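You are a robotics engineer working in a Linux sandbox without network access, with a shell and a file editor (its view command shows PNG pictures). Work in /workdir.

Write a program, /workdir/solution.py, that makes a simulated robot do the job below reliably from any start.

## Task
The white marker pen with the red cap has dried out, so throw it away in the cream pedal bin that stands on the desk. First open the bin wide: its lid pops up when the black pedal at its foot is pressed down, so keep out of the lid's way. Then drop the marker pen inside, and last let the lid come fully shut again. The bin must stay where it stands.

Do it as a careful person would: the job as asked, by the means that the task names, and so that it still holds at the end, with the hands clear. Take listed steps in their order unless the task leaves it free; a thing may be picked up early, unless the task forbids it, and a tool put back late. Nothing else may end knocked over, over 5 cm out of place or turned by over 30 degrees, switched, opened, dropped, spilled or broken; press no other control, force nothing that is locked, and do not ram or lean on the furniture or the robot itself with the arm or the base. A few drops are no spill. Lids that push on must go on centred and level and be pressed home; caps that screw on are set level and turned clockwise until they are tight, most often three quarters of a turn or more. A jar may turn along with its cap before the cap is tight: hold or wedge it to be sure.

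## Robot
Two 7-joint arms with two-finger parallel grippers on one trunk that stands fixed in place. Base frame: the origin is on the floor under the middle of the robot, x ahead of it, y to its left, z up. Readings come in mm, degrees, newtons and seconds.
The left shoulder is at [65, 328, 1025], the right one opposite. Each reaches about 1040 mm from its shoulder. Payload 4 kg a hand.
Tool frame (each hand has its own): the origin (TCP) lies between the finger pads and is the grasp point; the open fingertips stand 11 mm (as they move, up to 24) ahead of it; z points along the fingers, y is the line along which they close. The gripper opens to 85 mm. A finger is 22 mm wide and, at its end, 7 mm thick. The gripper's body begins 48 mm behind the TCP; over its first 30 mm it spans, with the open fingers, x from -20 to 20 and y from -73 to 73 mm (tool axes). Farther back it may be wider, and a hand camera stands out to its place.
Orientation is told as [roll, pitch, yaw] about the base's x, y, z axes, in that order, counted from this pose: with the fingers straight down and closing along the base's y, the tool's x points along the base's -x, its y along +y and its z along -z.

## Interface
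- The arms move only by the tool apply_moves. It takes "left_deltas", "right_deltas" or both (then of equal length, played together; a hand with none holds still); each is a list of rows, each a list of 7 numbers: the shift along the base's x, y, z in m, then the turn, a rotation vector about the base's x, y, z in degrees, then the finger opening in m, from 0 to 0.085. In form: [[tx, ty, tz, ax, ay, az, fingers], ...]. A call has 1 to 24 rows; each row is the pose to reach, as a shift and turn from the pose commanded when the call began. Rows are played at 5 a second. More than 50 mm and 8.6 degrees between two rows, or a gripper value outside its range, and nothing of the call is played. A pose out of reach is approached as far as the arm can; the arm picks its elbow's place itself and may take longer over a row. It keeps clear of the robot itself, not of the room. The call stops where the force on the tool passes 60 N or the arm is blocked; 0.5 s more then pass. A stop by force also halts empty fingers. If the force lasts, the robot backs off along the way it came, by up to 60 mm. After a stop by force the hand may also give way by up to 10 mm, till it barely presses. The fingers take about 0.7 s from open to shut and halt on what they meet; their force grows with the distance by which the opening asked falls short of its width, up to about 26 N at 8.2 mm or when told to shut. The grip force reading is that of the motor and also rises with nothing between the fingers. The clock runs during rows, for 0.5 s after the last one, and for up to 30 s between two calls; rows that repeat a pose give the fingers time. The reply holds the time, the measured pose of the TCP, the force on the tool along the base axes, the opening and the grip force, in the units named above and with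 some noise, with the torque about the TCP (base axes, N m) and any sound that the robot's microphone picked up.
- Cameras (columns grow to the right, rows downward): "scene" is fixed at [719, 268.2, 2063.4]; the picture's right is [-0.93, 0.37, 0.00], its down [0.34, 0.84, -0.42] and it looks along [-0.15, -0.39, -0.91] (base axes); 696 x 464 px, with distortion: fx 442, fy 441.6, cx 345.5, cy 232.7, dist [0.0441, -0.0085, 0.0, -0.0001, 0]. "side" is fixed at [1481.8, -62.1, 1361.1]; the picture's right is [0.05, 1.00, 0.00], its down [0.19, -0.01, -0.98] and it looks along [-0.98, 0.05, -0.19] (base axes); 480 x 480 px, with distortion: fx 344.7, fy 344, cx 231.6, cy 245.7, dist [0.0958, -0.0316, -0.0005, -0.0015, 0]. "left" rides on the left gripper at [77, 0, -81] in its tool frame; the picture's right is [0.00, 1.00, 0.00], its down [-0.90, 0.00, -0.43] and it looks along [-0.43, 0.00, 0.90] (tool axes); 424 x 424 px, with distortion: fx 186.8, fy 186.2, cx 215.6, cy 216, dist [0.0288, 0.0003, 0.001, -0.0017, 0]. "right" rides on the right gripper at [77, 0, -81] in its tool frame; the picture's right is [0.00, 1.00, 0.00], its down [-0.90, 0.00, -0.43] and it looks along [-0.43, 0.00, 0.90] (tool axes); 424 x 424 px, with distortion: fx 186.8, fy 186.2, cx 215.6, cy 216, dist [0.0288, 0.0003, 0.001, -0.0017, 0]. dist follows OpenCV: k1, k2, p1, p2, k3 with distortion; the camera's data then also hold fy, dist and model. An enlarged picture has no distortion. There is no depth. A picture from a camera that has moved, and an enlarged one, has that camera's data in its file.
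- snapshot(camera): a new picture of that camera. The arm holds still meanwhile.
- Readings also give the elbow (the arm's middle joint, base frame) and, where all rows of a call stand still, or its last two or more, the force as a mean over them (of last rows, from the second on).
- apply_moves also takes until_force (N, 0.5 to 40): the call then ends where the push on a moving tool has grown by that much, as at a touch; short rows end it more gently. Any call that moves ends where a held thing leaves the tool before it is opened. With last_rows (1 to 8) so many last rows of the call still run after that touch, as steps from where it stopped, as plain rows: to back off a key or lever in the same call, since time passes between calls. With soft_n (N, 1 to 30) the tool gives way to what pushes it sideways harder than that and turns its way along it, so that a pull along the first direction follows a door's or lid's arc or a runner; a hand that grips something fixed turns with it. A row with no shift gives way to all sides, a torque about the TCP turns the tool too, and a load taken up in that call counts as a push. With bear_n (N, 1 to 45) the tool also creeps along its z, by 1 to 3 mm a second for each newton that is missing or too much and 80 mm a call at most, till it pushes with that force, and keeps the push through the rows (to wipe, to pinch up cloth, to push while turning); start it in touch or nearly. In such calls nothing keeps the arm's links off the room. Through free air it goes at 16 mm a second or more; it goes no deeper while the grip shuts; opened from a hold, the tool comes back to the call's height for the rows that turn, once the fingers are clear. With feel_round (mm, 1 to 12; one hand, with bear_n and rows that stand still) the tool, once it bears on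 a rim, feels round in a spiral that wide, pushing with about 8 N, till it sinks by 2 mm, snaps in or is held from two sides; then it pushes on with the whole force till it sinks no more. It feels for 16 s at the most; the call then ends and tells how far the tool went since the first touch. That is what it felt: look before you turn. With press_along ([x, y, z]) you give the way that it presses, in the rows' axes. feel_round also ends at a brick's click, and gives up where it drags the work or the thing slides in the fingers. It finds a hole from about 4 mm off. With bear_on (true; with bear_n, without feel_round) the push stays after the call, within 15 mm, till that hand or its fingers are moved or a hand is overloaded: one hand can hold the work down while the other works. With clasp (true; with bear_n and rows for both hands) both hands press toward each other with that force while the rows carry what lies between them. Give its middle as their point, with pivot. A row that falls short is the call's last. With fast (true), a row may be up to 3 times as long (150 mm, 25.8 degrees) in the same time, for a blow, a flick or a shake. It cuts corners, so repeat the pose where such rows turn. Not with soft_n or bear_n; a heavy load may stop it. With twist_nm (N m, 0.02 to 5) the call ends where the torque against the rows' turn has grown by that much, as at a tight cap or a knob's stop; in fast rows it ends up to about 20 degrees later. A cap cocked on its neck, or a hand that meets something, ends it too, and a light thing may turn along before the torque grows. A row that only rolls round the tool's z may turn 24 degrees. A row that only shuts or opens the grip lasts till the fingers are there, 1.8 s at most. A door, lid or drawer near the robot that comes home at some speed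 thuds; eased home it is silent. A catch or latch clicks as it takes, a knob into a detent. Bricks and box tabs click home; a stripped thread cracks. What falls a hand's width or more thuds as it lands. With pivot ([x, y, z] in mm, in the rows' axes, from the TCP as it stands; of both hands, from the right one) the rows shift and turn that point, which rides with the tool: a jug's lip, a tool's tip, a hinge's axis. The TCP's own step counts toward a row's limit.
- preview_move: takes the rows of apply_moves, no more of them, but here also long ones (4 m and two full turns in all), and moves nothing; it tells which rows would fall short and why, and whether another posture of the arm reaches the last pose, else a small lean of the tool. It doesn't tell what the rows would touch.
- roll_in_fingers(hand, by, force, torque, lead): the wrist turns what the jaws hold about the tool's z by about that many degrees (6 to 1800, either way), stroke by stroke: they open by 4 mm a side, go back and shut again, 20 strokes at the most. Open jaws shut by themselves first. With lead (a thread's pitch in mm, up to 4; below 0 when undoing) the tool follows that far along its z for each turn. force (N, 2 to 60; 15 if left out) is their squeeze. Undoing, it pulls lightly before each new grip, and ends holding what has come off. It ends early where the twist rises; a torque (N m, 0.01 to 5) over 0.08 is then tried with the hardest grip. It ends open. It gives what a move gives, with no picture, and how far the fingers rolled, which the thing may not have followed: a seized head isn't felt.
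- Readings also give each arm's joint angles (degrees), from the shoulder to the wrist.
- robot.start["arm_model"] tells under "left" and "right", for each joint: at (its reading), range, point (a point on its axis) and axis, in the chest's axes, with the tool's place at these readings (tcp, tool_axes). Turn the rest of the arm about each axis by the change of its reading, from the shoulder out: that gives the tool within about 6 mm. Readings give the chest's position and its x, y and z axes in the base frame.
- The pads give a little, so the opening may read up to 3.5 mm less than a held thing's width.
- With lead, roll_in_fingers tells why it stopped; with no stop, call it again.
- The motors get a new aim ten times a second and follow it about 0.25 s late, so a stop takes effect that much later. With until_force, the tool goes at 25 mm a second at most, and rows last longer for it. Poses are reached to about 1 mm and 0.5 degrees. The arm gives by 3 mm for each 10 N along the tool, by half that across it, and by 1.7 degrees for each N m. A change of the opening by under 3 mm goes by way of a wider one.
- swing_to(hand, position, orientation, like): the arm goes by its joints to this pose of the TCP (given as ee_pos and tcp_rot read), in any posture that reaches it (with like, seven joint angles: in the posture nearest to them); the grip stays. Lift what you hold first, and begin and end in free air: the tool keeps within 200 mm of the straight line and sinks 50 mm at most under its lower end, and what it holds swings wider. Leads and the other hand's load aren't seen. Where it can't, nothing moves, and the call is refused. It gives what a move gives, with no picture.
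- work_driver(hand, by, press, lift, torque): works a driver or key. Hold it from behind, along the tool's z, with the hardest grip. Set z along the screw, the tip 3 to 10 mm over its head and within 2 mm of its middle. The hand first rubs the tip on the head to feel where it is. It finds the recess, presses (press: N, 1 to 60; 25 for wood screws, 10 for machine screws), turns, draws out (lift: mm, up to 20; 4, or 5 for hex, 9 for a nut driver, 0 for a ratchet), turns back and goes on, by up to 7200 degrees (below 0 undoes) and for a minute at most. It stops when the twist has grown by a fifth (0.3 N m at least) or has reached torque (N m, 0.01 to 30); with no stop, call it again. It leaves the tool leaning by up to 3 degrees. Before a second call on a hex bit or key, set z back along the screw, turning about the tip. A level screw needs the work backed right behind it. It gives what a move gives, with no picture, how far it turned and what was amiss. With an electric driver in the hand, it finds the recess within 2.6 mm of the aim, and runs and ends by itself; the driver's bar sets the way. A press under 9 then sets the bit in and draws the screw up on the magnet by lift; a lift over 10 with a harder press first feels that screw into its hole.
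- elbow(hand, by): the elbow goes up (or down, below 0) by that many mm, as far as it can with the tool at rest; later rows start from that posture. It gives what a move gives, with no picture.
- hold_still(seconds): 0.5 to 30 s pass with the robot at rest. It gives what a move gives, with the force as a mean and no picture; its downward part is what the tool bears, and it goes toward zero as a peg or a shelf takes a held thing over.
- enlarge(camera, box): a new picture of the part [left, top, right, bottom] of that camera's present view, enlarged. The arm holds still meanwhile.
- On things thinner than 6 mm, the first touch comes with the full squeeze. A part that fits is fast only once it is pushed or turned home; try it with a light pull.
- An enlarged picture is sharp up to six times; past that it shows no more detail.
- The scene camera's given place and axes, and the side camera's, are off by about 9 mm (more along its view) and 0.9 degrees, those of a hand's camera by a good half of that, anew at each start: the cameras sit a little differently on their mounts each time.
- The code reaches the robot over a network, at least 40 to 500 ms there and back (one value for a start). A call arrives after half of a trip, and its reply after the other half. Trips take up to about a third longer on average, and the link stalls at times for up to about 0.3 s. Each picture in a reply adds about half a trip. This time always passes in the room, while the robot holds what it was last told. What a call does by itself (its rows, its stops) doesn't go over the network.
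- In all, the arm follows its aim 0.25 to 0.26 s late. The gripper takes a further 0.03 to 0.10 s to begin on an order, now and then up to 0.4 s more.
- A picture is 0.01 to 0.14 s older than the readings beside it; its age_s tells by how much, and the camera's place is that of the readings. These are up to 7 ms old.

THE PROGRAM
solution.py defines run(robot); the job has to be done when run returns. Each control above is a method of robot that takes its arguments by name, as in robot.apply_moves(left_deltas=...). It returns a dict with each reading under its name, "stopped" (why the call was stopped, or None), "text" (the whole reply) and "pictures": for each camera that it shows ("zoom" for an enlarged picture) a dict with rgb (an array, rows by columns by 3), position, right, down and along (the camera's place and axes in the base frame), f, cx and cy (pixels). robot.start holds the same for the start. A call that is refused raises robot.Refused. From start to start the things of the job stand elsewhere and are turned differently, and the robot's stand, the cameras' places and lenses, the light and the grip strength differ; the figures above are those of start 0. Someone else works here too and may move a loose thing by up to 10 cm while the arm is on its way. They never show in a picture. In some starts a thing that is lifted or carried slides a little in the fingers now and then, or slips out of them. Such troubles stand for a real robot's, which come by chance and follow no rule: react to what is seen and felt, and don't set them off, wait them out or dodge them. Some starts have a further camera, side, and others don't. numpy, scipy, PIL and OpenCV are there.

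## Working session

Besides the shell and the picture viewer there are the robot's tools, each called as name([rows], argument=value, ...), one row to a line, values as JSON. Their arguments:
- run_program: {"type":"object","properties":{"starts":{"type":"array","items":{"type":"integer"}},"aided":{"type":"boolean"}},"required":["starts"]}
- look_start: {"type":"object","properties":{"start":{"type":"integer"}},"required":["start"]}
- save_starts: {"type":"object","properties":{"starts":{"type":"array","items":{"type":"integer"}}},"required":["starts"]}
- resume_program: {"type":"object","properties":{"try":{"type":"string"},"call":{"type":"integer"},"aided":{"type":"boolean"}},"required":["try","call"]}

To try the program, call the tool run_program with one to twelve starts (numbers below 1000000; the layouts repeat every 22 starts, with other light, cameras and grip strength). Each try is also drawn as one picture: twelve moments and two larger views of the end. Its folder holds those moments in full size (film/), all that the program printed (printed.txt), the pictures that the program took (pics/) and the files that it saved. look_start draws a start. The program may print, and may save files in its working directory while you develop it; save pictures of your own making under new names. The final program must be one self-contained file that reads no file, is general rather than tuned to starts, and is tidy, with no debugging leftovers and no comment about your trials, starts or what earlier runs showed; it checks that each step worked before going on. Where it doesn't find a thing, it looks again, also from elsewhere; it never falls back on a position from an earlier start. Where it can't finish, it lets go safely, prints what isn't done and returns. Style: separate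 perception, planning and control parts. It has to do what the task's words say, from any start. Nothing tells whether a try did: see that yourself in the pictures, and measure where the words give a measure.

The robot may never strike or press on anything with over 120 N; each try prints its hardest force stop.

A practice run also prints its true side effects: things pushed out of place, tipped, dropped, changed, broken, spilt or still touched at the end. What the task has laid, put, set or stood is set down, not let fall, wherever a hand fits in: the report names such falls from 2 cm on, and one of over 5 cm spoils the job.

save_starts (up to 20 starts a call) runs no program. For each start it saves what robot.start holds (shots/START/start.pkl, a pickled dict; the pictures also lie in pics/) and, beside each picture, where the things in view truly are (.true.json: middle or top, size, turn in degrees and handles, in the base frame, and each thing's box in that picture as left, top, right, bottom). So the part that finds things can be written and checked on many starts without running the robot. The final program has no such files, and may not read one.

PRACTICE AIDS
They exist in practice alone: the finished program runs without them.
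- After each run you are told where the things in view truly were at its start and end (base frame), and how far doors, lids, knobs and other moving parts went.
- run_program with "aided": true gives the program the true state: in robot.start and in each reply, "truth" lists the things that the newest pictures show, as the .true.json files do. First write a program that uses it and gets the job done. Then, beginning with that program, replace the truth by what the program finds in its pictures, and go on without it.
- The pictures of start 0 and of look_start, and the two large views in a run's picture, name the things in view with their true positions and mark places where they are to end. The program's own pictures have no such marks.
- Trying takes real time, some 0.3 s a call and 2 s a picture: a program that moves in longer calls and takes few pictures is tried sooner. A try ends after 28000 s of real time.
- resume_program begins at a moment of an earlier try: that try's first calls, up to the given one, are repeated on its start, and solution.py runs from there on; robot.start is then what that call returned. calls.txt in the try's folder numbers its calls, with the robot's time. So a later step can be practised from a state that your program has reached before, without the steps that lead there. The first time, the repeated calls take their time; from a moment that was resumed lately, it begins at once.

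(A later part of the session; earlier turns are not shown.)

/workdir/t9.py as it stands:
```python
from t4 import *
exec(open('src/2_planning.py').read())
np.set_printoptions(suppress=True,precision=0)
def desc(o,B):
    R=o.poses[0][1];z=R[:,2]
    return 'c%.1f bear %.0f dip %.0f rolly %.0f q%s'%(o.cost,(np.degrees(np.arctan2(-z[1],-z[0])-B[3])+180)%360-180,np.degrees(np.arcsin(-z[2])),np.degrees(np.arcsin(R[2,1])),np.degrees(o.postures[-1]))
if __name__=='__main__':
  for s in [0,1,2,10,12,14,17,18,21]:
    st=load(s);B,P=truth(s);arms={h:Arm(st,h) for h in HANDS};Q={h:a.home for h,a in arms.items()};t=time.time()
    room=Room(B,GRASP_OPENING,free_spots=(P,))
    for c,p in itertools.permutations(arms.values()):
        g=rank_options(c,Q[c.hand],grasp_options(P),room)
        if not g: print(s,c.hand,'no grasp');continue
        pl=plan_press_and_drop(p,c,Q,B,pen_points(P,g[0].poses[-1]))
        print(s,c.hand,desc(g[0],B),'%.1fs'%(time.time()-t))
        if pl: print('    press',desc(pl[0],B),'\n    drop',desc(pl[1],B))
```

View /workdir/start0/pics/000_scene.png

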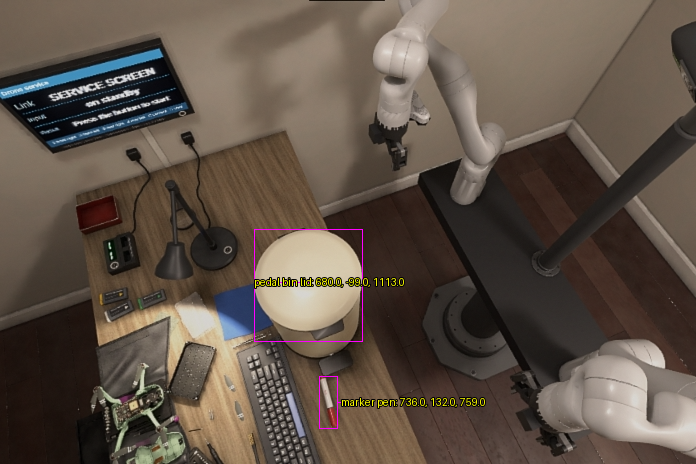

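View /workdir/start0/pics/000_side.png

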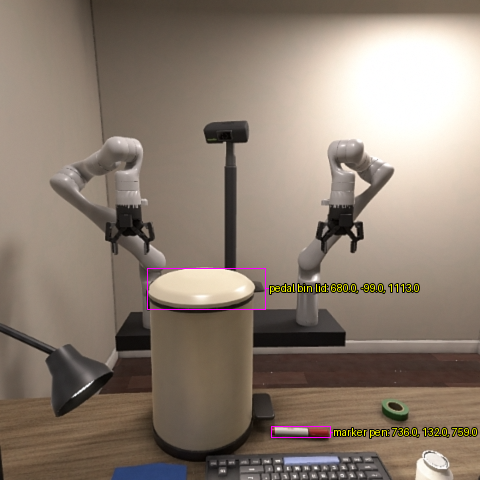

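```bash
cd /workdir && python t9.py; ls runs; cat runs/005*/calls.txt | head -40; cat tab.py; python tab.py | head -40
```

```text
0 left c2.6 bear -5 dip 75 rolly 0 q[ 23.  74.  52.  40. -65.  84. 105.] 5.5s
    press c5.8 bear 60 dip 44 rolly 0 q[  45.   69.  -14.   55.   67.   66. -114.] 
    drop c3.1 bear 30 dip 40 rolly -0 q[ 47.  39.  51.  66. -75.  65.  70.]
0 right no grasp
1 left c2.1 bear -7 dip 75 rolly 0 q[-156.  -70. -122.   59.  -69.   84.  -56.] 5.6s
    press c5.1 bear 60 dip 44 rolly 0 q[-112.  -74. -140.   51.   10.   56.  -92.] 
    drop c2.8 bear 30 dip 40 rolly -0 q[-13.  34. -57.  78.   5.  36.  31.]
1 right no grasp
2 left c2.2 bear 131 dip 90 rolly 0 q[-151.  -72. -118.   55.  -59.   79.  -22.] 5.4s
    press c5.4 bear 60 dip 44 rolly 0 q[-120.  -78. -144.   39.   13.   61.  -89.] 
    drop c2.9 bear 45 dip 40 rolly -0 q[-132.  -32. -130.   75.  -67.   52.   62.]
2 right c4.5 bear 108 dip 57 rolly 14 q[-122.  -75. -133.   44.  -40.   42.   14.] 16.1s
    press c4.7 bear 15 dip 44 rolly -18 q[-31.  85. -76.  80.  50.  39.  71.] 
    drop c4.3 bear 60 dip 25 rolly -0 q[ 52.  41.   4.  62.  65.  73. -97.]
10 left c3.0 bear -9 dip 75 rolly 0 q[  2.  76. -21.  26.   5.  79. -93.] 5.4s
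    press c4.0 bear 45 dip 44 rolly 0 q[-115.  -72. -137.   62.    7.   52.  -94.] 
    drop c3.0 bear 15 dip 40 rolly 0 q[  6.  45. -49.  54.   5.  49.  37.]
10 right no grasp
12 left c1.9 bear 138 dip 75 rolly 0 q[-152.  -72. -114.   65.  -58.   64.  -20.] 5.3s
    press c5.4 bear 60 dip 44 rolly 0 q[-120.  -77. -144.   39.   13.   61.  -89.] 
    drop c3.0 bear 45 dip 40 rolly -0 q[-132.  -32. -130.   75.  -67.   52.   62.]
12 right c4.4 bear 138 dip 45 rolly -0 q[-131.  -84. -139.   23.  -60.   36.   25.] 15.6s
    press c4.6 bear 15 dip 44 rolly -18 q[-31.  85. -76.  80.  50.  39.  71.] 
    drop c4.3 bear 60 dip 25 rolly -0 q[ 52.  41.   4.  63.  65.  73. -97.]
14 left c1.6 bear -28 dip 90 rolly 0 q[ 30.  63.  49.  70. -47.  67. 142.] 4.4s
    press c4.5 bear 30 dip 44 rolly 0 q[  45.   71.   -6.   50.   47.   85. -128.] 
    drop c3.8 bear 0 dip 40 rolly 0 q[ 11.  56. -63.  36.  10.  71.  53.]
14 right c2.7 bear 152 dip 60 rolly 0 q[ 55.  73.  47.  49. -71.  51.  50.] 10.0s
    press c4.0 bear 15 dip 44 rolly 0 q[165. -70. 126.  90.  19.  17.  58.] 
    drop c3.6 bear 60 dip 40 rolly 0 q[ 47.  20.  10.  85.  49.  65. -89.]
17 left c2.5 bear 90 dip 60 rolly 0 q[ 62.  69.  45.  60. -65.  41.  37.] 10.7s
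17 right c1.6 bear 90 dip 90 rolly 0 q[  5.  54.  -9.  74.   9.  53. -61.] 15.6s
    press c4.9 bear 45 dip 44 rolly 0 q[ 59.  81.  42.  32. -89.  53.  73.] 
    drop c3.1 bear 45 dip 40 rolly 0 q[-126.  -21. -109.   98.   32.   65.  -88.]
18 left c1.5 bear 11 dip 75 rolly 0 q[147. -66. 122.  80.  47.  54.  44.] 4.0s
    press c6.5 bear 60 dip 36 rolly 20 q[ 59.  80. -14.  35.  71.  75. -85.] 
    drop c2.6 bear 30 dip 40 rolly -0 q[144. -40.  99.  86.  31.  38.  11.]
18 right no grasp
21 left c2.8 bear 4 dip 60 rolly 0 q[ 27.  72.  57.  62. -85.  84. 116.] 4.3s
    press c5.0 bear 45 dip 44 rolly 0 q[  50.   74.  -12.   44.   58.   81. -118.] 
    drop c3.3 bear 15 dip 25 rolly 0 q[157. -61.  88.  81.  36.  35.  28.]
21 right no grasp
003_start5
004_start5
005_start5
006_start5
007_start0
007_start1
007_start17
007_start2
007_start3
007_start4
007_start5
007_start9
1 1.9 s swing_to
2 2.9 s swing_to
3 12.6 s swing_to
4 24.1 s swing_to
5 25.5 s swing_to
6 26.5 s swing_to
7 28.3 s swing_to
8 29.3 s swing_to
9 39.1 s swing_to
10 50.4 s swing_to
11 51.6 s swing_to
12 52.6 s swing_to
13 52.7 s preview_move
14 52.9 s preview_move
import pickle,json,glob,numpy as np,os,sys
for s in sorted(int(x) for x in os.listdir('shots')):
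    st=pickle.load(open(f'shots/{s}/start.pkl','rb'))
    T={}
    for f in glob.glob(f'shots/{s}/pics/*.true.json'):
        for t in json.load(open(f))['things']: T[t['name']]=t
    l=T.get('pedal bin lid');m=T.get('marker pen')
    d=np.array(l['handles'][0])-l['pivot']
    print(s,l['centre'],'dir %.0f'%np.degrees(np.arctan2(d[1],d[0])),'len %.0f'%np.hypot(*d[:2]),l['pivot'][2],l['shut_open'],'|',m and (m['centre'],m['size'],m['yaw'],m['foot_top_z'][0]),'side' in st['pictures'],st['left_ee_pos'],st['chest position'],np.round(st['pictures']['scene']['position']),[k for k in T if k not in('pedal bin lid','marker pen')])
0 [680.0, -99.0, 1113.0] dir 90 len 262 1099.0 [0.0, 94.0] | ([736.0, 132.0, 759.0], [135.0, 20.0, 18.0], 85.0, 750.0) True [373.8, 335.5, 1129.3] [0.2, -0.1, 1025.0] [ 719.  268. 2063.] []
1 [630.0, -49.0, 1113.0] dir 90 len 262 1099.0 [0.0, 94.0] | ([684.0, 194.0, 759.0], [135.0, 20.0, 18.0], 83.0, 750.0) True [373.6, 335.6, 1129.3] [0.1, 0.0, 1025.1] [ 874.  107. 2064.] []
2 [680.0, -49.0, 1113.0] dir 90 len 262 1099.0 [0.0, 94.0] | ([697.0, 221.0, 759.0], [135.0, 20.0, 18.0], 41.0, 750.0) True [373.6, 335.4, 1129.3] [-0.3, -0.2, 1025.1] [ 390.    3. 2108.] []
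3 [680.0, -99.0, 1113.0] dir 90 len 262 1099.0 [0.0, 94.0] | ([581.0, 246.0, 759.0], [135.0, 20.0, 18.0], -96.0, 750.0) True [373.9, 335.6, 1129.3] [-0.1, 0.1, 1024.9] [ 852. -201. 2073.] []
4 [630.0, -99.0, 1113.0] dir 90 len 262 1099.0 [0.0, 94.0] | ([592.0, 211.0, 759.0], [135.0, 20.0, 18.0], -76.0, 750.0) True [373.9, 335.4, 1129.1] [-0.0, -0.0, 1024.9] [ 338.   83. 2101.] ['insulating tape']
5 [680.0, -99.0, 1113.0] dir 90 len 262 1099.0 [0.0, 94.0] | ([615.0, 293.0, 759.0], [135.0, 20.0, 18.0], -29.0, 750.0) True [373.9, 335.5, 1129.3] [0.2, 0.1, 1024.6] [ 817. -140. 2115.] []
6 [630.0, -149.0, 1113.0] dir 90 len 262 1099.0 [0.0, 94.0] | ([625.0, 234.0, 759.0], [135.0, 20.0, 18.0], 152.0, 750.0) True [373.6, 335.5, 1129.5] [0.2, 0.0, 1024.7] [ 850.  -76. 2074.] ['pedal bin', 'insulating tape']
7 [680.0, -99.0, 1113.0] dir 90 len 262 1099.0 [0.0, 94.0] | ([569.0, 311.0, 759.0], [135.0, 20.0, 18.0], 73.0, 750.0) True [373.7, 335.4, 1129.3] [0.0, 0.0, 1024.8] [ 524.  231. 2148.] []
8 [680.0, -99.0, 1113.0] dir 90 len 262 1099.0 [0.0, 94.0] | ([660.0, 228.0, 759.0], [135.0, 20.0, 18.0], 60.0, 750.0) True [373.7, 335.5, 1129.2] [-0.0, -0.0, 1024.7] [ 824.  259. 2061.] []
9 [680.0, -99.0, 1113.0] dir 90 len 262 1099.0 [0.0, 94.0] | ([618.0, 180.0, 759.0], [135.0, 20.0, 18.0], 121.0, 750.0) True [373.7, 335.6, 1129.3] [-0.0, -0.1, 1025.0] [ 891. -151. 2045.] []
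10 [655.0, -159.0, 1113.0] dir 94 len 263 1099.0 [0.0, 94.0] | ([763.0, 168.0, 759.0], [135.0, 20.0, 18.0], 85.0, 750.0) True [373.3, 335.5, 1129.4] [-0.2, 0.0, 1024.8] [ 700.  121. 2119.] ['pedal bin']
11 [680.0, -49.0, 1113.0] dir 90 len 262 1099.0 [0.0, 94.0] | ([596.0, 284.0, 759.0], [135.0, 20.0, 18.0], -146.0, 750.0) True [373.6, 335.3, 1129.4] [-0.1, -0.1, 1024.6] [ 509.  185. 2135.] []
12 [680.0, -49.0, 1113.0] dir 90 len 262 1099.0 [0.0, 94.0] | ([732.0, 343.0, 759.0], [135.0, 20.0, 18.0], 48.0, 750.0) True [373.7, 335.5, 1129.3] [0.0, -0.0, 1025.0] [ 337.  -74. 2152.] []
13 [630.0, -99.0, 1113.0] dir 90 len 262 1099.0 [0.0, 94.0] | ([612.0, 187.0, 759.0], [135.0, 20.0, 18.0], 163.0, 750.0) True [373.9, 335.4, 1129.2] [0.2, 0.2, 1024.7] [ 473.   97. 2101.] ['insulating tape']
14 [600.0, -199.0, 1113.0] dir 86 len 263 1099.0 [0.0, 94.0] | ([661.0, 241.0, 759.0], [135.0, 20.0, 18.0], 58.0, 750.0) True [373.8, 335.4, 1129.1] [0.0, -0.1, 1024.8] [ 452.  251. 2119.] ['pedal bin', 'insulating tape']
15 [630.0, -49.0, 1113.0] dir 90 len 262 1099.0 [0.0, 94.0] | ([587.0, 228.0, 759.0], [135.0, 20.0, 18.0], 80.0, 750.0) True [373.5, 335.4, 1129.3] [-0.1, -0.1, 1024.6] [ 397.  211. 2102.] []
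16 [680.0, -49.0, 1113.0] dir 90 len 262 1099.0 [0.0, 94.0] | ([729.0, 267.0, 759.0], [135.0, 20.0, 18.0], -45.0, 750.0) True [373.6, 335.5, 1129.4] [-0.1, 0.1, 1024.9] [ 680.  198. 2132.] []
17 [411.0, -551.0, 1113.0] dir 45 len 262 1099.0 [0.0, 94.0] | ([638.0, -229.0, 759.0], [135.0, 20.0, 18.0], 135.0, 750.0) True [373.8, 335.4, 1129.2] [-0.1, -0.2, 1025.0] [ 268. -165. 2234.] ['desk lamp arm', 'pedal bin']
18 [650.0, 40.0, 1113.0] dir 98 len 263 1099.0 [0.0, 94.0] | ([655.0, 287.0, 759.0], [135.0, 20.0, 18.0], 109.0, 750.0) True [373.9, 335.2, 1129.1] [-0.0, 0.0, 1024.8] [ 927.   98. 2092.] []
19 [680.0, -99.0, 1113.0] dir 90 len 262 1099.0 [0.0, 94.0] | ([648.0, 316.0, 759.0], [135.0, 20.0, 18.0], -175.0, 750.0) True [373.9, 335.6, 1129.2] [-0.0, 0.1, 1024.8] [ 844.  -95. 2112.] []
20 [630.0, -49.0, 1113.0] dir 90 len 262 1099.0 [0.0, 94.0] | ([551.0, 286.0, 759.0], [135.0, 20.0, 18.0], 36.0, 750.0) True [373.3, 335.6, 1129.4] [0.0, -0.1, 1024.9] [ 609. -256. 2117.] []
21 [630.0, -99.0, 1113.0] dir 90 len 262 1099.0 [0.0, 94.0] | ([706.0, 109.0, 759.0], [135.0, 20.0, 18.0], -86.0, 750.0) True [373.7, 335.6, 1129.3] [0.0, -0.1, 1024.9] [ 695.  139. 2083.] ['insulating tape']
22 [680.0, -99.0, 1113.0] dir 90 len 262 1099.0 [0.0, 94.0] | ([736.0, 132.0, 759.0], [135.0, 20.0, 18.0], 85.0, 750.0) True [373.6, 335.3, 1129.3] [-0.2, 0.1, 1024.8] [ 727.  146. 2090.] []
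23 [630.0, -49.0, 1113.0] dir 90 len 262 1099.0 [0.0, 94.0] | ([684.0, 194.0, 759.0], [135.0, 20.0, 18.0], 83.0, 750.0) True [373.5, 335.4, 1129.4] [0.0, 0.1, 1024.9] [ 560.  209. 2106.] []
24 [680.0, -49.0, 1113.0] dir 90 len 262 1099.0 [0.0, 94.0] | ([697.0, 221.0, 759.0], [135.0, 20.0, 18.0], 41.0, 750.0) True [373.5, 335.5, 1129.5] [-0.1, -0.1, 1024.8] [ 463.   52. 2118.] []
25 [680.0, -99.0, 1113.0] dir 90 len 262 1099.0 [0.0, 94.0] | ([581.0, 246.0, 759.0], [135.0, 20.0, 18.0], -96.0, 750.0) True [373.8, 335.5, 1129.1] [0.0, -0.0, 1024.7] [ 832.  263. 2064.] []
26 [630.0, -99.0, 1113.0] dir 90 len 262 1099.0 [0.0, 94.0] | ([592.0, 211.0, 759.0], [135.0, 20.0, 18.0], -76.0, 750.0) True [373.8, 335.6, 1129.1] [-0.1, -0.1, 1024.7] [ 453.   53. 2120.] ['insulating tape']
27 [680.0, -99.0, 1113.0] dir 90 len 262 1099.0 [0.0, 94.0] | ([615.0, 293.0, 759.0], [135.0, 20.0, 18.0], -29.0, 750.0) True [373.9, 335.6, 1129.3] [0.0, -0.2, 1024.7] [ 827. -178. 2105.] []
28 [630.0, -149.0, 1113.0] dir 90 len 262 1099.0 [0.0, 94.0] | ([625.0, 234.0, 759.0], [135.0, 20.0, 18.0], 152.0, 750.0) True [373.4, 335.4, 1129.4] [0.1, 0.0, 1024.8] [ 204.  -13. 2063.] ['pedal bin', 'insulating tape']
29 [680.0, -99.0, 1113.0] dir 90 len 262 1099.0 [0.0, 94.0] | ([569.0, 311.0, 759.0], [135.0, 20.0, 18.0], 73.0, 750.0) True [373.6, 335.4, 1129.2] [0.1, -0.1, 1024.9] [ 386. -227. 2126.] []
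30 [680.0, -99.0, 1113.0] dir 90 len 262 1099.0 [0.0, 94.0] | ([660.0, 228.0, 759.0], [135.0, 20.0, 18.0], 60.0, 750.0) True [373.9, 335.6, 1129.1] [-0.1, -0.1, 1024.9] [ 713.   93. 2118.] []
31 [680.0, -99.0, 1113.0] dir 90 len 262 1099.0 [0.0, 94.0] | ([618.0, 180.0, 759.0], [135.0, 20.0, 18.0], 121.0, 750.0) True [373.8, 335.8, 1129.3] [-0.0, 0.1, 1024.7] [ 583.  103. 2111.] []
32 [655.0, -159.0, 1113.0] dir 94 len 263 1099.0 [0.0, 94.0] | ([763.0, 168.0, 759.0], [135.0, 20.0, 18.0], 85.0, 750.0) True [373.4, 335.6, 1129.4] [0.1, -0.2, 1024.9] [ 869.  -21. 2088.] ['pedal bin']
33 [680.0, -49.0, 1113.0] dir 90 len 262 1099.0 [0.0, 94.0] | ([596.0, 284.0, 759.0], [135.0, 20.0, 18.0], -146.0, 750.0) True [373.6, 335.4, 1129.4] [-0.1, -0.0, 1024.8] [ 947.   49. 2071.] []
34 [680.0, -49.0, 1113.0] dir 90 len 262 1099.0 [0.0, 94.0] | ([732.0, 343.0, 759.0], [135.0, 20.0, 18.0], 48.0, 750.0) True [373.6, 335.4, 1129.5] [0.1, 0.1, 1024.8] [ 832. -187. 2129.] []
35 [630.0, -99.0, 1113.0] dir 90 len 262 1099.0 [0.0, 94.0] | ([612.0, 187.0, 759.0], [135.0, 20.0, 18.0], 163.0, 750.0) True [373.8, 335.5, 1129.5] [-0.0, -0.0, 1025.0] [ 545.  134. 2098.] ['insulating tape']
36 [600.0, -199.0, 1113.0] dir 86 len 263 1099.0 [0.0, 94.0] | ([661.0, 241.0, 759.0], [135.0, 20.0, 18.0], 58.0, 750.0) True [373.6, 335.5, 1129.2] [0.1, -0.1, 1025.0] [ 437.  147. 2140.] ['pedal bin', 'insulating tape']
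37 [630.0, -49.0, 1113.0] dir 90 len 262 1099.0 [0.0, 94.0] | ([587.0, 228.0, 759.0], [135.0, 20.0, 18.0], 80.0, 750.0) True [373.5, 335.5, 1129.3] [-0.0, -0.0, 1024.8] [ 574.   77. 2131.] []
38 [680.0, -49.0, 1113.0] dir 90 len 262 1099.0 [0.0, 94.0] | ([729.0, 267.0, 759.0], [135.0, 20.0, 18.0], -45.0, 750.0) True [373.4, 335.5, 1129.3] [-0.2, 0.0, 1024.6] [ 739. -221. 2119.] []
39 [411.0, -551.0, 1113.0] dir 45 len 262 1099.0 [0.0, 94.0] | ([638.0, -229.0, 759.0], [135.0, 20.0, 18.0], 135.0, 750.0) True [373.7, 335.6, 1129.3] [0.1, -0.3, 1024.8] [ 540. -150. 2215.] ['desk lamp arm', 'pedal bin']
```

```bash
cd /workdir && ls runs/006_start5 runs/006_start5/pics; cut -c1-330 runs/006_start5/printed.txt | tail -50; cat runs/006_start5/calls.txt | tail -50; cat shots/10/pics/*scene.true.json
```

```text
runs/006_start5:
a1.pkl
a1.png
a2.pkl
a2.png
a3.pkl
a3.png
calls.txt
f0.pkl
f0.png
f0z.pkl
f0z.png
f32.pkl
f32.png
film
film.png
pics
printed.txt
s1.pkl
s1.png
s2.pkl
s2.png
solution.py

runs/006_start5/pics:
000_left.json
000_left.png
000_right.json
000_right.png
000_scene.json
000_scene.png
000_side.json
000_side.png
002_left.json
002_left.png
003_zoom.json
003_zoom.png
005_left.json
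005_left.png
008_left.json
008_left.png
010_left.json
010_left.png
013_left.json
013_left.png
014_zoom.json
014_zoom.png
015_zoom.json
015_zoom.png
t 0.9 left [400.1, 329.7, 1129.5] [0.0, 0.3, 0.0] F [-0.8, -0.5, -0.3] w 13.3 q [115.5, -33.4, 72.9, 88.9, 32.1, 100.4, 140.6] None [('pedal bin lid', -0.0)] []
t 2.7 left [400.4, 330.0, 1128.1] [-0.1, 0.2, 0.0] F [0.1, 0.1, 0.7] w 32.1 q [115.4, -33.4, 72.9, 89.1, 32.2, 100.2, 140.6] None [('pedal bin lid', -0.0)] []
t 8.5 left [499.2, 134.5, 1081.4] [-18.0, 82.6, 114.4] F [-0.9, 0.2, 0.3] w 84.9 q [122.5, -81.0, 71.3, 144.9, -34.2, -43.0, 104.5] None [('pedal bin lid', -0.0), ('pedal bin', [680.0, -100.0, 922.0])] []
t 11.5 left [519.7, 101.2, 1200.0] [0.0, 54.7, 135.1] F [-0.7, -0.3, -0.3] w 84.9 q [123.5, -44.7, 58.4, 106.6, -117.7, -48.9, 149.2] None [('pedal bin lid', -0.0)] []
t 14.9 left [494.7, 117.5, 1013.9] [-1.2, 61.7, 149.6] F [-0.9, -0.2, -0.5] w 84.9 q [142.2, -56.6, 76.3, 145.1, -54.4, -69.7, 78.5] None [('pedal bin lid', -0.0), ('pedal bin', [680.0, -100.0, 922.0])] []
1 0.9 s apply_moves
2 1.0 s snapshot
3 1.3 s enlarge
4 2.7 s apply_moves
5 2.8 s snapshot
6 8.5 s apply_moves
7 8.6 s snapshot
8 11.5 s apply_moves
9 11.6 s snapshot
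10 14.9 s apply_moves
11 15.1 s snapshot
12 15.3 s enlarge
13 15.6 s enlarge
{"time_s": 0.0, "things": [{"name": "pedal bin lid", "centre": [655.0, -159.0, 1113.0], "handles": [[646.0, -23.0, 1101.0]], "moves": "turns", "axis": [1.0, 0.07, 0.0], "pivot": [664.0, -285.0, 1099.0], "now": -0.0, "shut_open": [0.0, 94.0], "box": [230, 213, 337, 318]}, {"name": "marker pen", "centre": [763.0, 168.0, 759.0], "size": [135.0, 20.0, 18.0], "yaw": 85.0, "tilt": 0, "foot_top_z": [750.0, 768.0], "box": [329, 376, 361, 421]}, {"name": "pedal bin", "centre": [655.0, -160.0, 922.0], "size": [250.0, 250.0, 345.0], "yaw": -176.0, "tilt": 0, "foot_top_z": [750.0, 1095.0], "box": [236, 218, 340, 331]}]}
```

```bash
cd /workdir && for r in 003 004 005; do echo == $r; cut -c1-260 runs/${r}_start5/printed.txt | tail -40; done; cat runs/004_start5/solution.py | tail -30
```

```text
== 003
chest position: [0.3, 0.2, 1024.6]
chest axes: [[1.0, 0.0, -0.0001], [0.0, 1.0, -0.0001], [0.0001, 0.0001, 1.0]]
2.50 times; it has an f, cx and cy of its own
t 7.2 left [679.1, 150.0, 899.3] [0.3, 37.1, 90.2] F [-0.4, -0.5, -0.1] w 0.1 q [154.8, -63.9, 122.0, 63.8, 14.4, 63.6, 76.8] None [('pedal bin lid', -0.0)] []
t 9.5 left [681.2, 61.0, 840.8] [-0.1, 36.9, 89.8] F [0.6, 1.0, 0.9] w 0.1 q [164.1, -68.4, 125.2, 64.1, 16.2, 54.3, 72.8] None [('pedal bin lid', -0.0), ('pedal bin', [680.0, -100.0, 922.0])] []
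t 11.7 left [681.9, 61.0, 819.6] [-0.3, 36.8, 89.8] F [-0.3, -0.3, 0.3] w 0.1 q [164.3, -69.8, 126.4, 64.8, 16.0, 52.1, 73.9] stopped in row 4 (left hand): the force on the tool changed by as much as was asked; the commanded pose now lies on the row's line, as
t: 11.7
left_ee_pos: [681.9, 61.0, 819.6]
left_tcp_rot: [-0.3, 36.8, 89.8]
left_contact_force: [-0.3, -0.3, 0.3]
left_wrist_torque: [-0.02, -0.02, -0.01]
left_width: 0.1
left_gripper_force: 17.1
left_joint angles: [164.3, -69.8, 126.4, 64.8, 16.0, 52.1, 73.9]
left_elbow: [443.3, 419.6, 1176.7]
right_ee_pos: [373.4, -335.3, 1129.3]
right_tcp_rot: [0.0, 0.0, 0.0]
right_contact_force: [-0.3, 0.4, 0.0]
right_wrist_torque: [-0.01, 0.0, 0.0]
right_width: 85.1
right_gripper_force: 0.0
right_joint angles: [116.8, -42.0, 60.0, 92.7, 37.4, 107.4, 128.2]
right_elbow: [195.7, -573.7, 1342.0]
left joints allow a turn about the tool's z of: [120.0, -270.0]
chest position: [0.2, 0.1, 1024.6]
chest axes: [[1.0, 0.0, 0.0], [0.0, 1.0, 0.0], [0.0, 0.0, 1.0]]
stopped in row 4 (left hand): the force on the tool changed by as much as was asked; the commanded pose now lies on the row's line, as far along as the tool got
t 12.6 left [681.7, 60.8, 819.5] [-0.6, 36.9, 89.7] F [0.2, 0.4, 3.9] w 0.1 q [164.2, -69.7, 126.4, 65.2, 16.1, 51.7, 73.9] None [('pedal bin lid', -0.0), ('pedal bin', [680.0, -100.0, 922.0])] []
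Traceback (most recent call last):
  File "solution.py", line 49, in run
    b.last=robot.snapshot(camera='side');b.show('left')
                                         ~~~~~~^^^^^^^^
  File "solution.py", line 26, in show
    l=s.last;print('t',l['t'],h,l[h+'_ee_pos'],l[h+'_tcp_rot'],'F',l[h+'_contact_force'],'w',l[h+'_width'],'q',l[h+'_joint angles'],l['stopped'],[(t['name'],t.get('now',t['centre'])) for t in l.get('truth',[]) if 'bin' in t['name']],list(l.get('pictures',{})))
                       ~^^^^^
KeyError: 't'
== 004
13.8 [681.5, 60.6, 819.7] [-2.0, 1.8, 7.8] [('pedal bin lid', -0.0, [680.0, -99.0, 1113.0]), ('pedal', 0.0, [680.0, 50.0, 789.0]), ('pedal bin', None, [680.0, -100.0, 922.0])] [] 
15.3 [681.4, 60.6, 819.7] [-3.4, 3.0, 13.0] [('pedal bin lid', 0.0, [680.0, -99.0, 1113.0]), ('pedal', 0.0, [680.0, 50.0, 789.0]), ('pedal bin', None, [680.0, -100.0, 922.0])] [] , 1.0]]
16.8 [681.9, 60.8, 817.6] [-4.2, 3.0, 14.2] [('pedal bin lid', 4.9, [680.0, -101.0, 1124.0]), ('pedal', 0.5, [680.0, 50.0, 787.0]), ('pedal bin', None, [680.0, -100.0, 922.0])] [] , 1.0]]
18.3 [681.5, 60.7, 814.5] [-4.3, 3.0, 13.1] [('pedal bin lid', 12.0, [680.0, -105.0, 1139.0]), ('pedal', 1.1, [680.0, 50.0, 784.0]), ('pedal bin', None, [680.0, -100.0, 922.0])] [] , 1.0]]
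19.8 [681.5, 60.8, 811.9] [-2.2, 2.8, 12.5] [('pedal bin lid', 17.8, [680.0, -109.0, 1151.0]), ('pedal', 1.7, [680.0, 50.0, 782.0]), ('pedal bin', None, [680.0, -100.0, 922.0])] [] 
21.3 [681.5, 60.7, 809.4] [-1.9, 2.2, 13.4] [('pedal bin lid', 24.5, [680.0, -116.0, 1164.0]), ('pedal', 2.3, [680.0, 50.0, 779.0]), ('pedal bin', None, [680.0, -100.0, 922.0])] [] 
22.8 [681.6, 60.8, 805.3] [-1.9, 2.3, 11.0] [('pedal bin lid', 34.3, [680.0, -129.0, 1182.0]), ('pedal', 3.3, [680.0, 50.0, 775.0]), ('pedal bin', None, [680.0, -100.0, 922.0])] [] 
24.3 [681.6, 60.6, 801.3] [-1.2, 2.3, 10.3] [('pedal bin lid', 44.7, [680.0, -145.0, 1198.0]), ('pedal', 4.3, [680.0, 50.0, 771.0]), ('pedal bin', None, [680.0, -100.0, 922.0])] [] 
heard: click
25.9 [681.6, 60.3, 796.6] [-0.7, 1.2, 8.9] [('pedal bin lid', 55.8, [680.0, -166.0, 1211.0]), ('pedal', 5.3, [680.0, 49.0, 766.0]), ('pedal bin', None, [680.0, -100.0, 922.0])] [] 
27.4 [681.6, 60.1, 791.2] [0.9, 0.6, 6.9] [('pedal bin lid', 68.2, [680.0, -191.0, 1221.0]), ('pedal', 6.5, [680.0, 49.0, 761.0]), ('pedal bin', None, [680.0, -100.0, 922.0])] [] 
28.9 [681.6, 60.1, 791.1] [-1.7, 2.4, 12.4] [('pedal bin lid', 68.2, [680.0, -191.0, 1221.0]), ('pedal', 6.5, [680.0, 49.0, 761.0]), ('pedal bin', None, [680.0, -100.0, 922.0])] [] 
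30.4 [681.7, 60.2, 791.0] [-3.3, 1.7, 15.0] [('pedal bin lid', 68.2, [680.0, -191.0, 1221.0]), ('pedal', 6.5, [680.0, 49.0, 761.0]), ('pedal bin', None, [680.0, -100.0, 922.0])] [] 
31.9 [681.7, 60.2, 791.0] [-4.4, 3.5, 19.8] [('pedal bin lid', 68.3, [680.0, -191.0, 1221.0]), ('pedal', 6.5, [680.0, 49.0, 761.0]), ('pedal bin', None, [680.0, -100.0, 922.0])] [] 
33.4 [681.7, 60.2, 790.9] [-6.9, 4.9, 24.3] [('pedal bin lid', 68.3, [680.0, -192.0, 1221.0]), ('pedal', 6.5, [680.0, 49.0, 761.0]), ('pedal bin', None, [680.0, -100.0, 922.0])] [] , 1.0]]
35.0 [681.7, 60.2, 790.9] [-8.0, 6.7, 29.0] [('pedal bin lid', 68.3, [680.0, -192.0, 1221.0]), ('pedal', 6.5, [680.0, 49.0, 761.0]), ('pedal bin', None, [680.0, -100.0, 922.0])] [] , 1.0]]
36.5 [681.7, 60.2, 790.8] [-9.6, 7.1, 34.1] [('pedal bin lid', 68.3, [680.0, -192.0, 1221.0]), ('pedal', 6.5, [680.0, 49.0, 761.0]), ('pedal bin', None, [680.0, -100.0, 922.0])] [] 1.0]]
Traceback (most recent call last):
  File "solution.py", line 39, in run
    b.move('left',[680,70,850],None,0)
    ~~~~~~^^^^^^^^^^^^^^^^^^^^^^^^^^^^
  File "solution.py", line 24, in move
    s.show(h);return s.last
    ~~~~~~^^^
  File "solution.py", line 26, in show
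    l=s.last;print('t',l['t'],h,l[h+'_ee_pos'],l[h+'_tcp_rot'],'F',l[h+'_contact_force'],'w',l[h+'_width'],'q',l[h+'_joint angles'],l['stopped'],[(t['name'],t.get('now',t['centre'])) for t in l.get('truth',[]) if 'bin' in t['name']],list(l.get('pictures',{})))
                                                                                                                                                                         ~^^^^^^^^^^
KeyError: 'centre'
== 005
left dt 1.9 real 1.9 want [109. -33.  67.  83.  31. 100. 120.] dq [ 0.3  0.1  0.4 -0.2 -0.1  0.2  0.3] dp [-0.1 -0.3  0.5] fk [ 0.1  0.2 -0.6] 
left dt 1.0 real 0.7 want [109. -30.  67.  81.  31. 100. 120.] dq [ 0.2  0.2  0.4 -0.2 -0.2  0.1  0. ] dp [ 0.4 -0.4  0.2] fk [-0.3 -0.  -0. ] 
left dt 9.7 real 5.7 want [109. -23.  67.  73.  31.  70. -60.] dq [-2.1  1.9  1.6  0.  -3.9 -1.2  2.6] dp [-0.1 -0.4 -0.4] fk [ 0.4  0.6 -0.4] 
left dt 11.5 real 10.8 want [100. -23.  73.  93.  22.  94. 153.] dq [ 1.2 -1.3 -0.5 -0.1  1.1  0.6 -1.6] dp [ 0.1 -0.4 -0. ] fk [0.1 0.  0.1] 
left dt 1.4 real 1.4 want [108. -32.  68.  93.  29.  99. 142.] dq [-0.3  0.2 -0.   0.1 -0.3 -0.1  0.2] dp [-0.7 -0.1  0.2] fk [-0.1 -0.1 -0.3] 
left dt 1.0 real 0.9 want [109. -33.  67.  93.  31. 100. 140.] dq [ 0.1 -0.1 -0.1  0.   0.   0.1 -0.2] dp [-0.4 -0.2  0.1] fk [-0.1 -0.2 -0. ] .0001, 1.0]]
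right dt 1.8 real 1.2 want [117. -42.  60.  83.  37. 107. 108.] dq [-0.5  0.6  0.6  0.  -0.4 -0.5  0.6] dp [ 0.3 -0.4  0. ] fk [ 0.3 -0.1 -0. ] 
right dt 1.0 real 0.6 want [117. -39.  60.  81.  37. 107. 108.] dq [-0.4  0.6  0.8 -0.1 -0.7 -0.4  1. ] dp [-0.2  0.  -0.3] fk [ 0.1  0.  -0. ] 
right dt 9.8 real 6.9 want [117. -32.  60.  73.  37.  77. -72.] dq [-2.6  2.3  2.1  0.  -4.4 -1.9  2.8] dp [-0.2  0.1  0.4] fk [0.2 0.1 0. ] 
right dt 11.3 real 6.7 want [110. -35.  65.  93.  32. 101. 138.] dq [ 0.  -0.3 -0.3  0.   0.1  0.  -0.1] dp [-0.2  0.   0.1] fk [0.4 0.3 0. ] 
right dt 1.2 real 1.3 want [115. -40.  61.  93.  36. 106. 130.] dq [-0.5  0.3  0.2  0.1 -0.3 -0.5  0.6] dp [-0.1  0.1  0. ] fk [ 0.3  0.  -0.3] 1.0]]
right dt 1.0 real 0.7 want [117. -42.  60.  93.  37. 107. 128.] dq [-0.5  0.3  0.2  0.  -0.3 -0.5  0.6] dp [-0.2  0.   0.2] fk [ 0.6  0.1 -0.1] 
left hand would fall short: row 1 (row 1: joint 6 at its end (1 is at the shoulder); short by 80.0 mm and 0.0 degrees; no clear posture reaches the last pose from here; it does with the tool turned by [-30.0, 0.0, 0.0] degrees about the base axes)
{'stopped': None, 'text': 'every row is in reach', 'every row is in reach': '', 'truth': [{'name': 'pedal bin lid', 'centre': [680.0, -99.0, 1113.0], 'handles': [[680.0, 37.0, 1101.0]], 'moves': 'turns', 'axis': [1.0, 0.0, 0.0], 'pivot': [680.0, -225.0, 1099.0
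    def pose(s,h): return np.array(s.last[h+'_ee_pos']),rot_of(s.last[h+'_tcp_rot'])
    def rows(s,h,p,R,g,step=40,ang=7):
        p0,Ra=s.pose(h);rv=Rot.from_matrix(R@Ra.T).as_rotvec(degrees=True);d=np.array(p)-p0
        n=max(1,int(np.ceil(max(np.linalg.norm(d)/step,np.linalg.norm(rv)/ang))))
        return [list(d*k/n/1000)+list(rv*k/n)+[g/1000] for k in range(1,n+1)]
    def move(s,h,p,R=None,g=None,step=40,**k):
        if R is None:R=s.pose(h)[1]
        if g is not None:s.grip[h]=g
        for _ in range(6):
            rows=s.rows(h,p,R,s.grip[h],step)
            s.last=s.r.apply_moves(**{h+'_deltas':rows[:24]},**k)
            if len(rows)<=24 or s.last['stopped']:break
        s.show(h);return s.last
    def show(s,h):
        l=s.last;print('t',l['t'],h,l[h+'_ee_pos'],l[h+'_tcp_rot'],'F',l[h+'_contact_force'],'w',l[h+'_width'],'q',l[h+'_joint angles'],l['stopped'],[(t['name'],t.get('now',t['centre'])) for t in l.get('truth',[]) if 'bin' in t['name']],list(l.get('pictures',{})))
    def snap(s,cam,name,box=None):
        r=s.r.enlarge(camera=cam,box=box) if box else s.r.snapshot(camera=cam)
        p=r['pictures']['zoom' if box else cam];pickle.dump((p,{k:v for k,v in r.items() if k!='pictures'}),open(name+'.pkl','wb'));cv2.imwrite(name+'.png',p['rgb'][...,::-1]);return r
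def lid(r): return [(t['name'],t.get('now'),t['centre']) for t in r.get('truth',[]) if 'pedal' in t['name']]
def run(robot):
    b=Bot(robot);b.grip['left']=0
    for i in range(16):
        b.last=robot.apply_moves(left_deltas=[[0,0,-.003,0,0,0,0]]*3)
        l=b.last
        r=robot.snapshot(camera='side');print(l['t'],l['left_ee_pos'],l['left_contact_force'],lid(r),[k for k in l if 'sound' in k],l['text'].split('chest axes')[1][60:])
        if abs(b.last['left_contact_force'][2])>40:break
    b.snap('side','s2');b.snap('scene','sc2');b.snap('left','l4')
    b.move('left',[680,70,850],None,0)
    for i in range(12):
        r=robot.snapshot(camera='side');l=robot.hold_still(seconds=.5);print(l['t'],lid(r),l['text'].split('chest axes')[1][60:])
```

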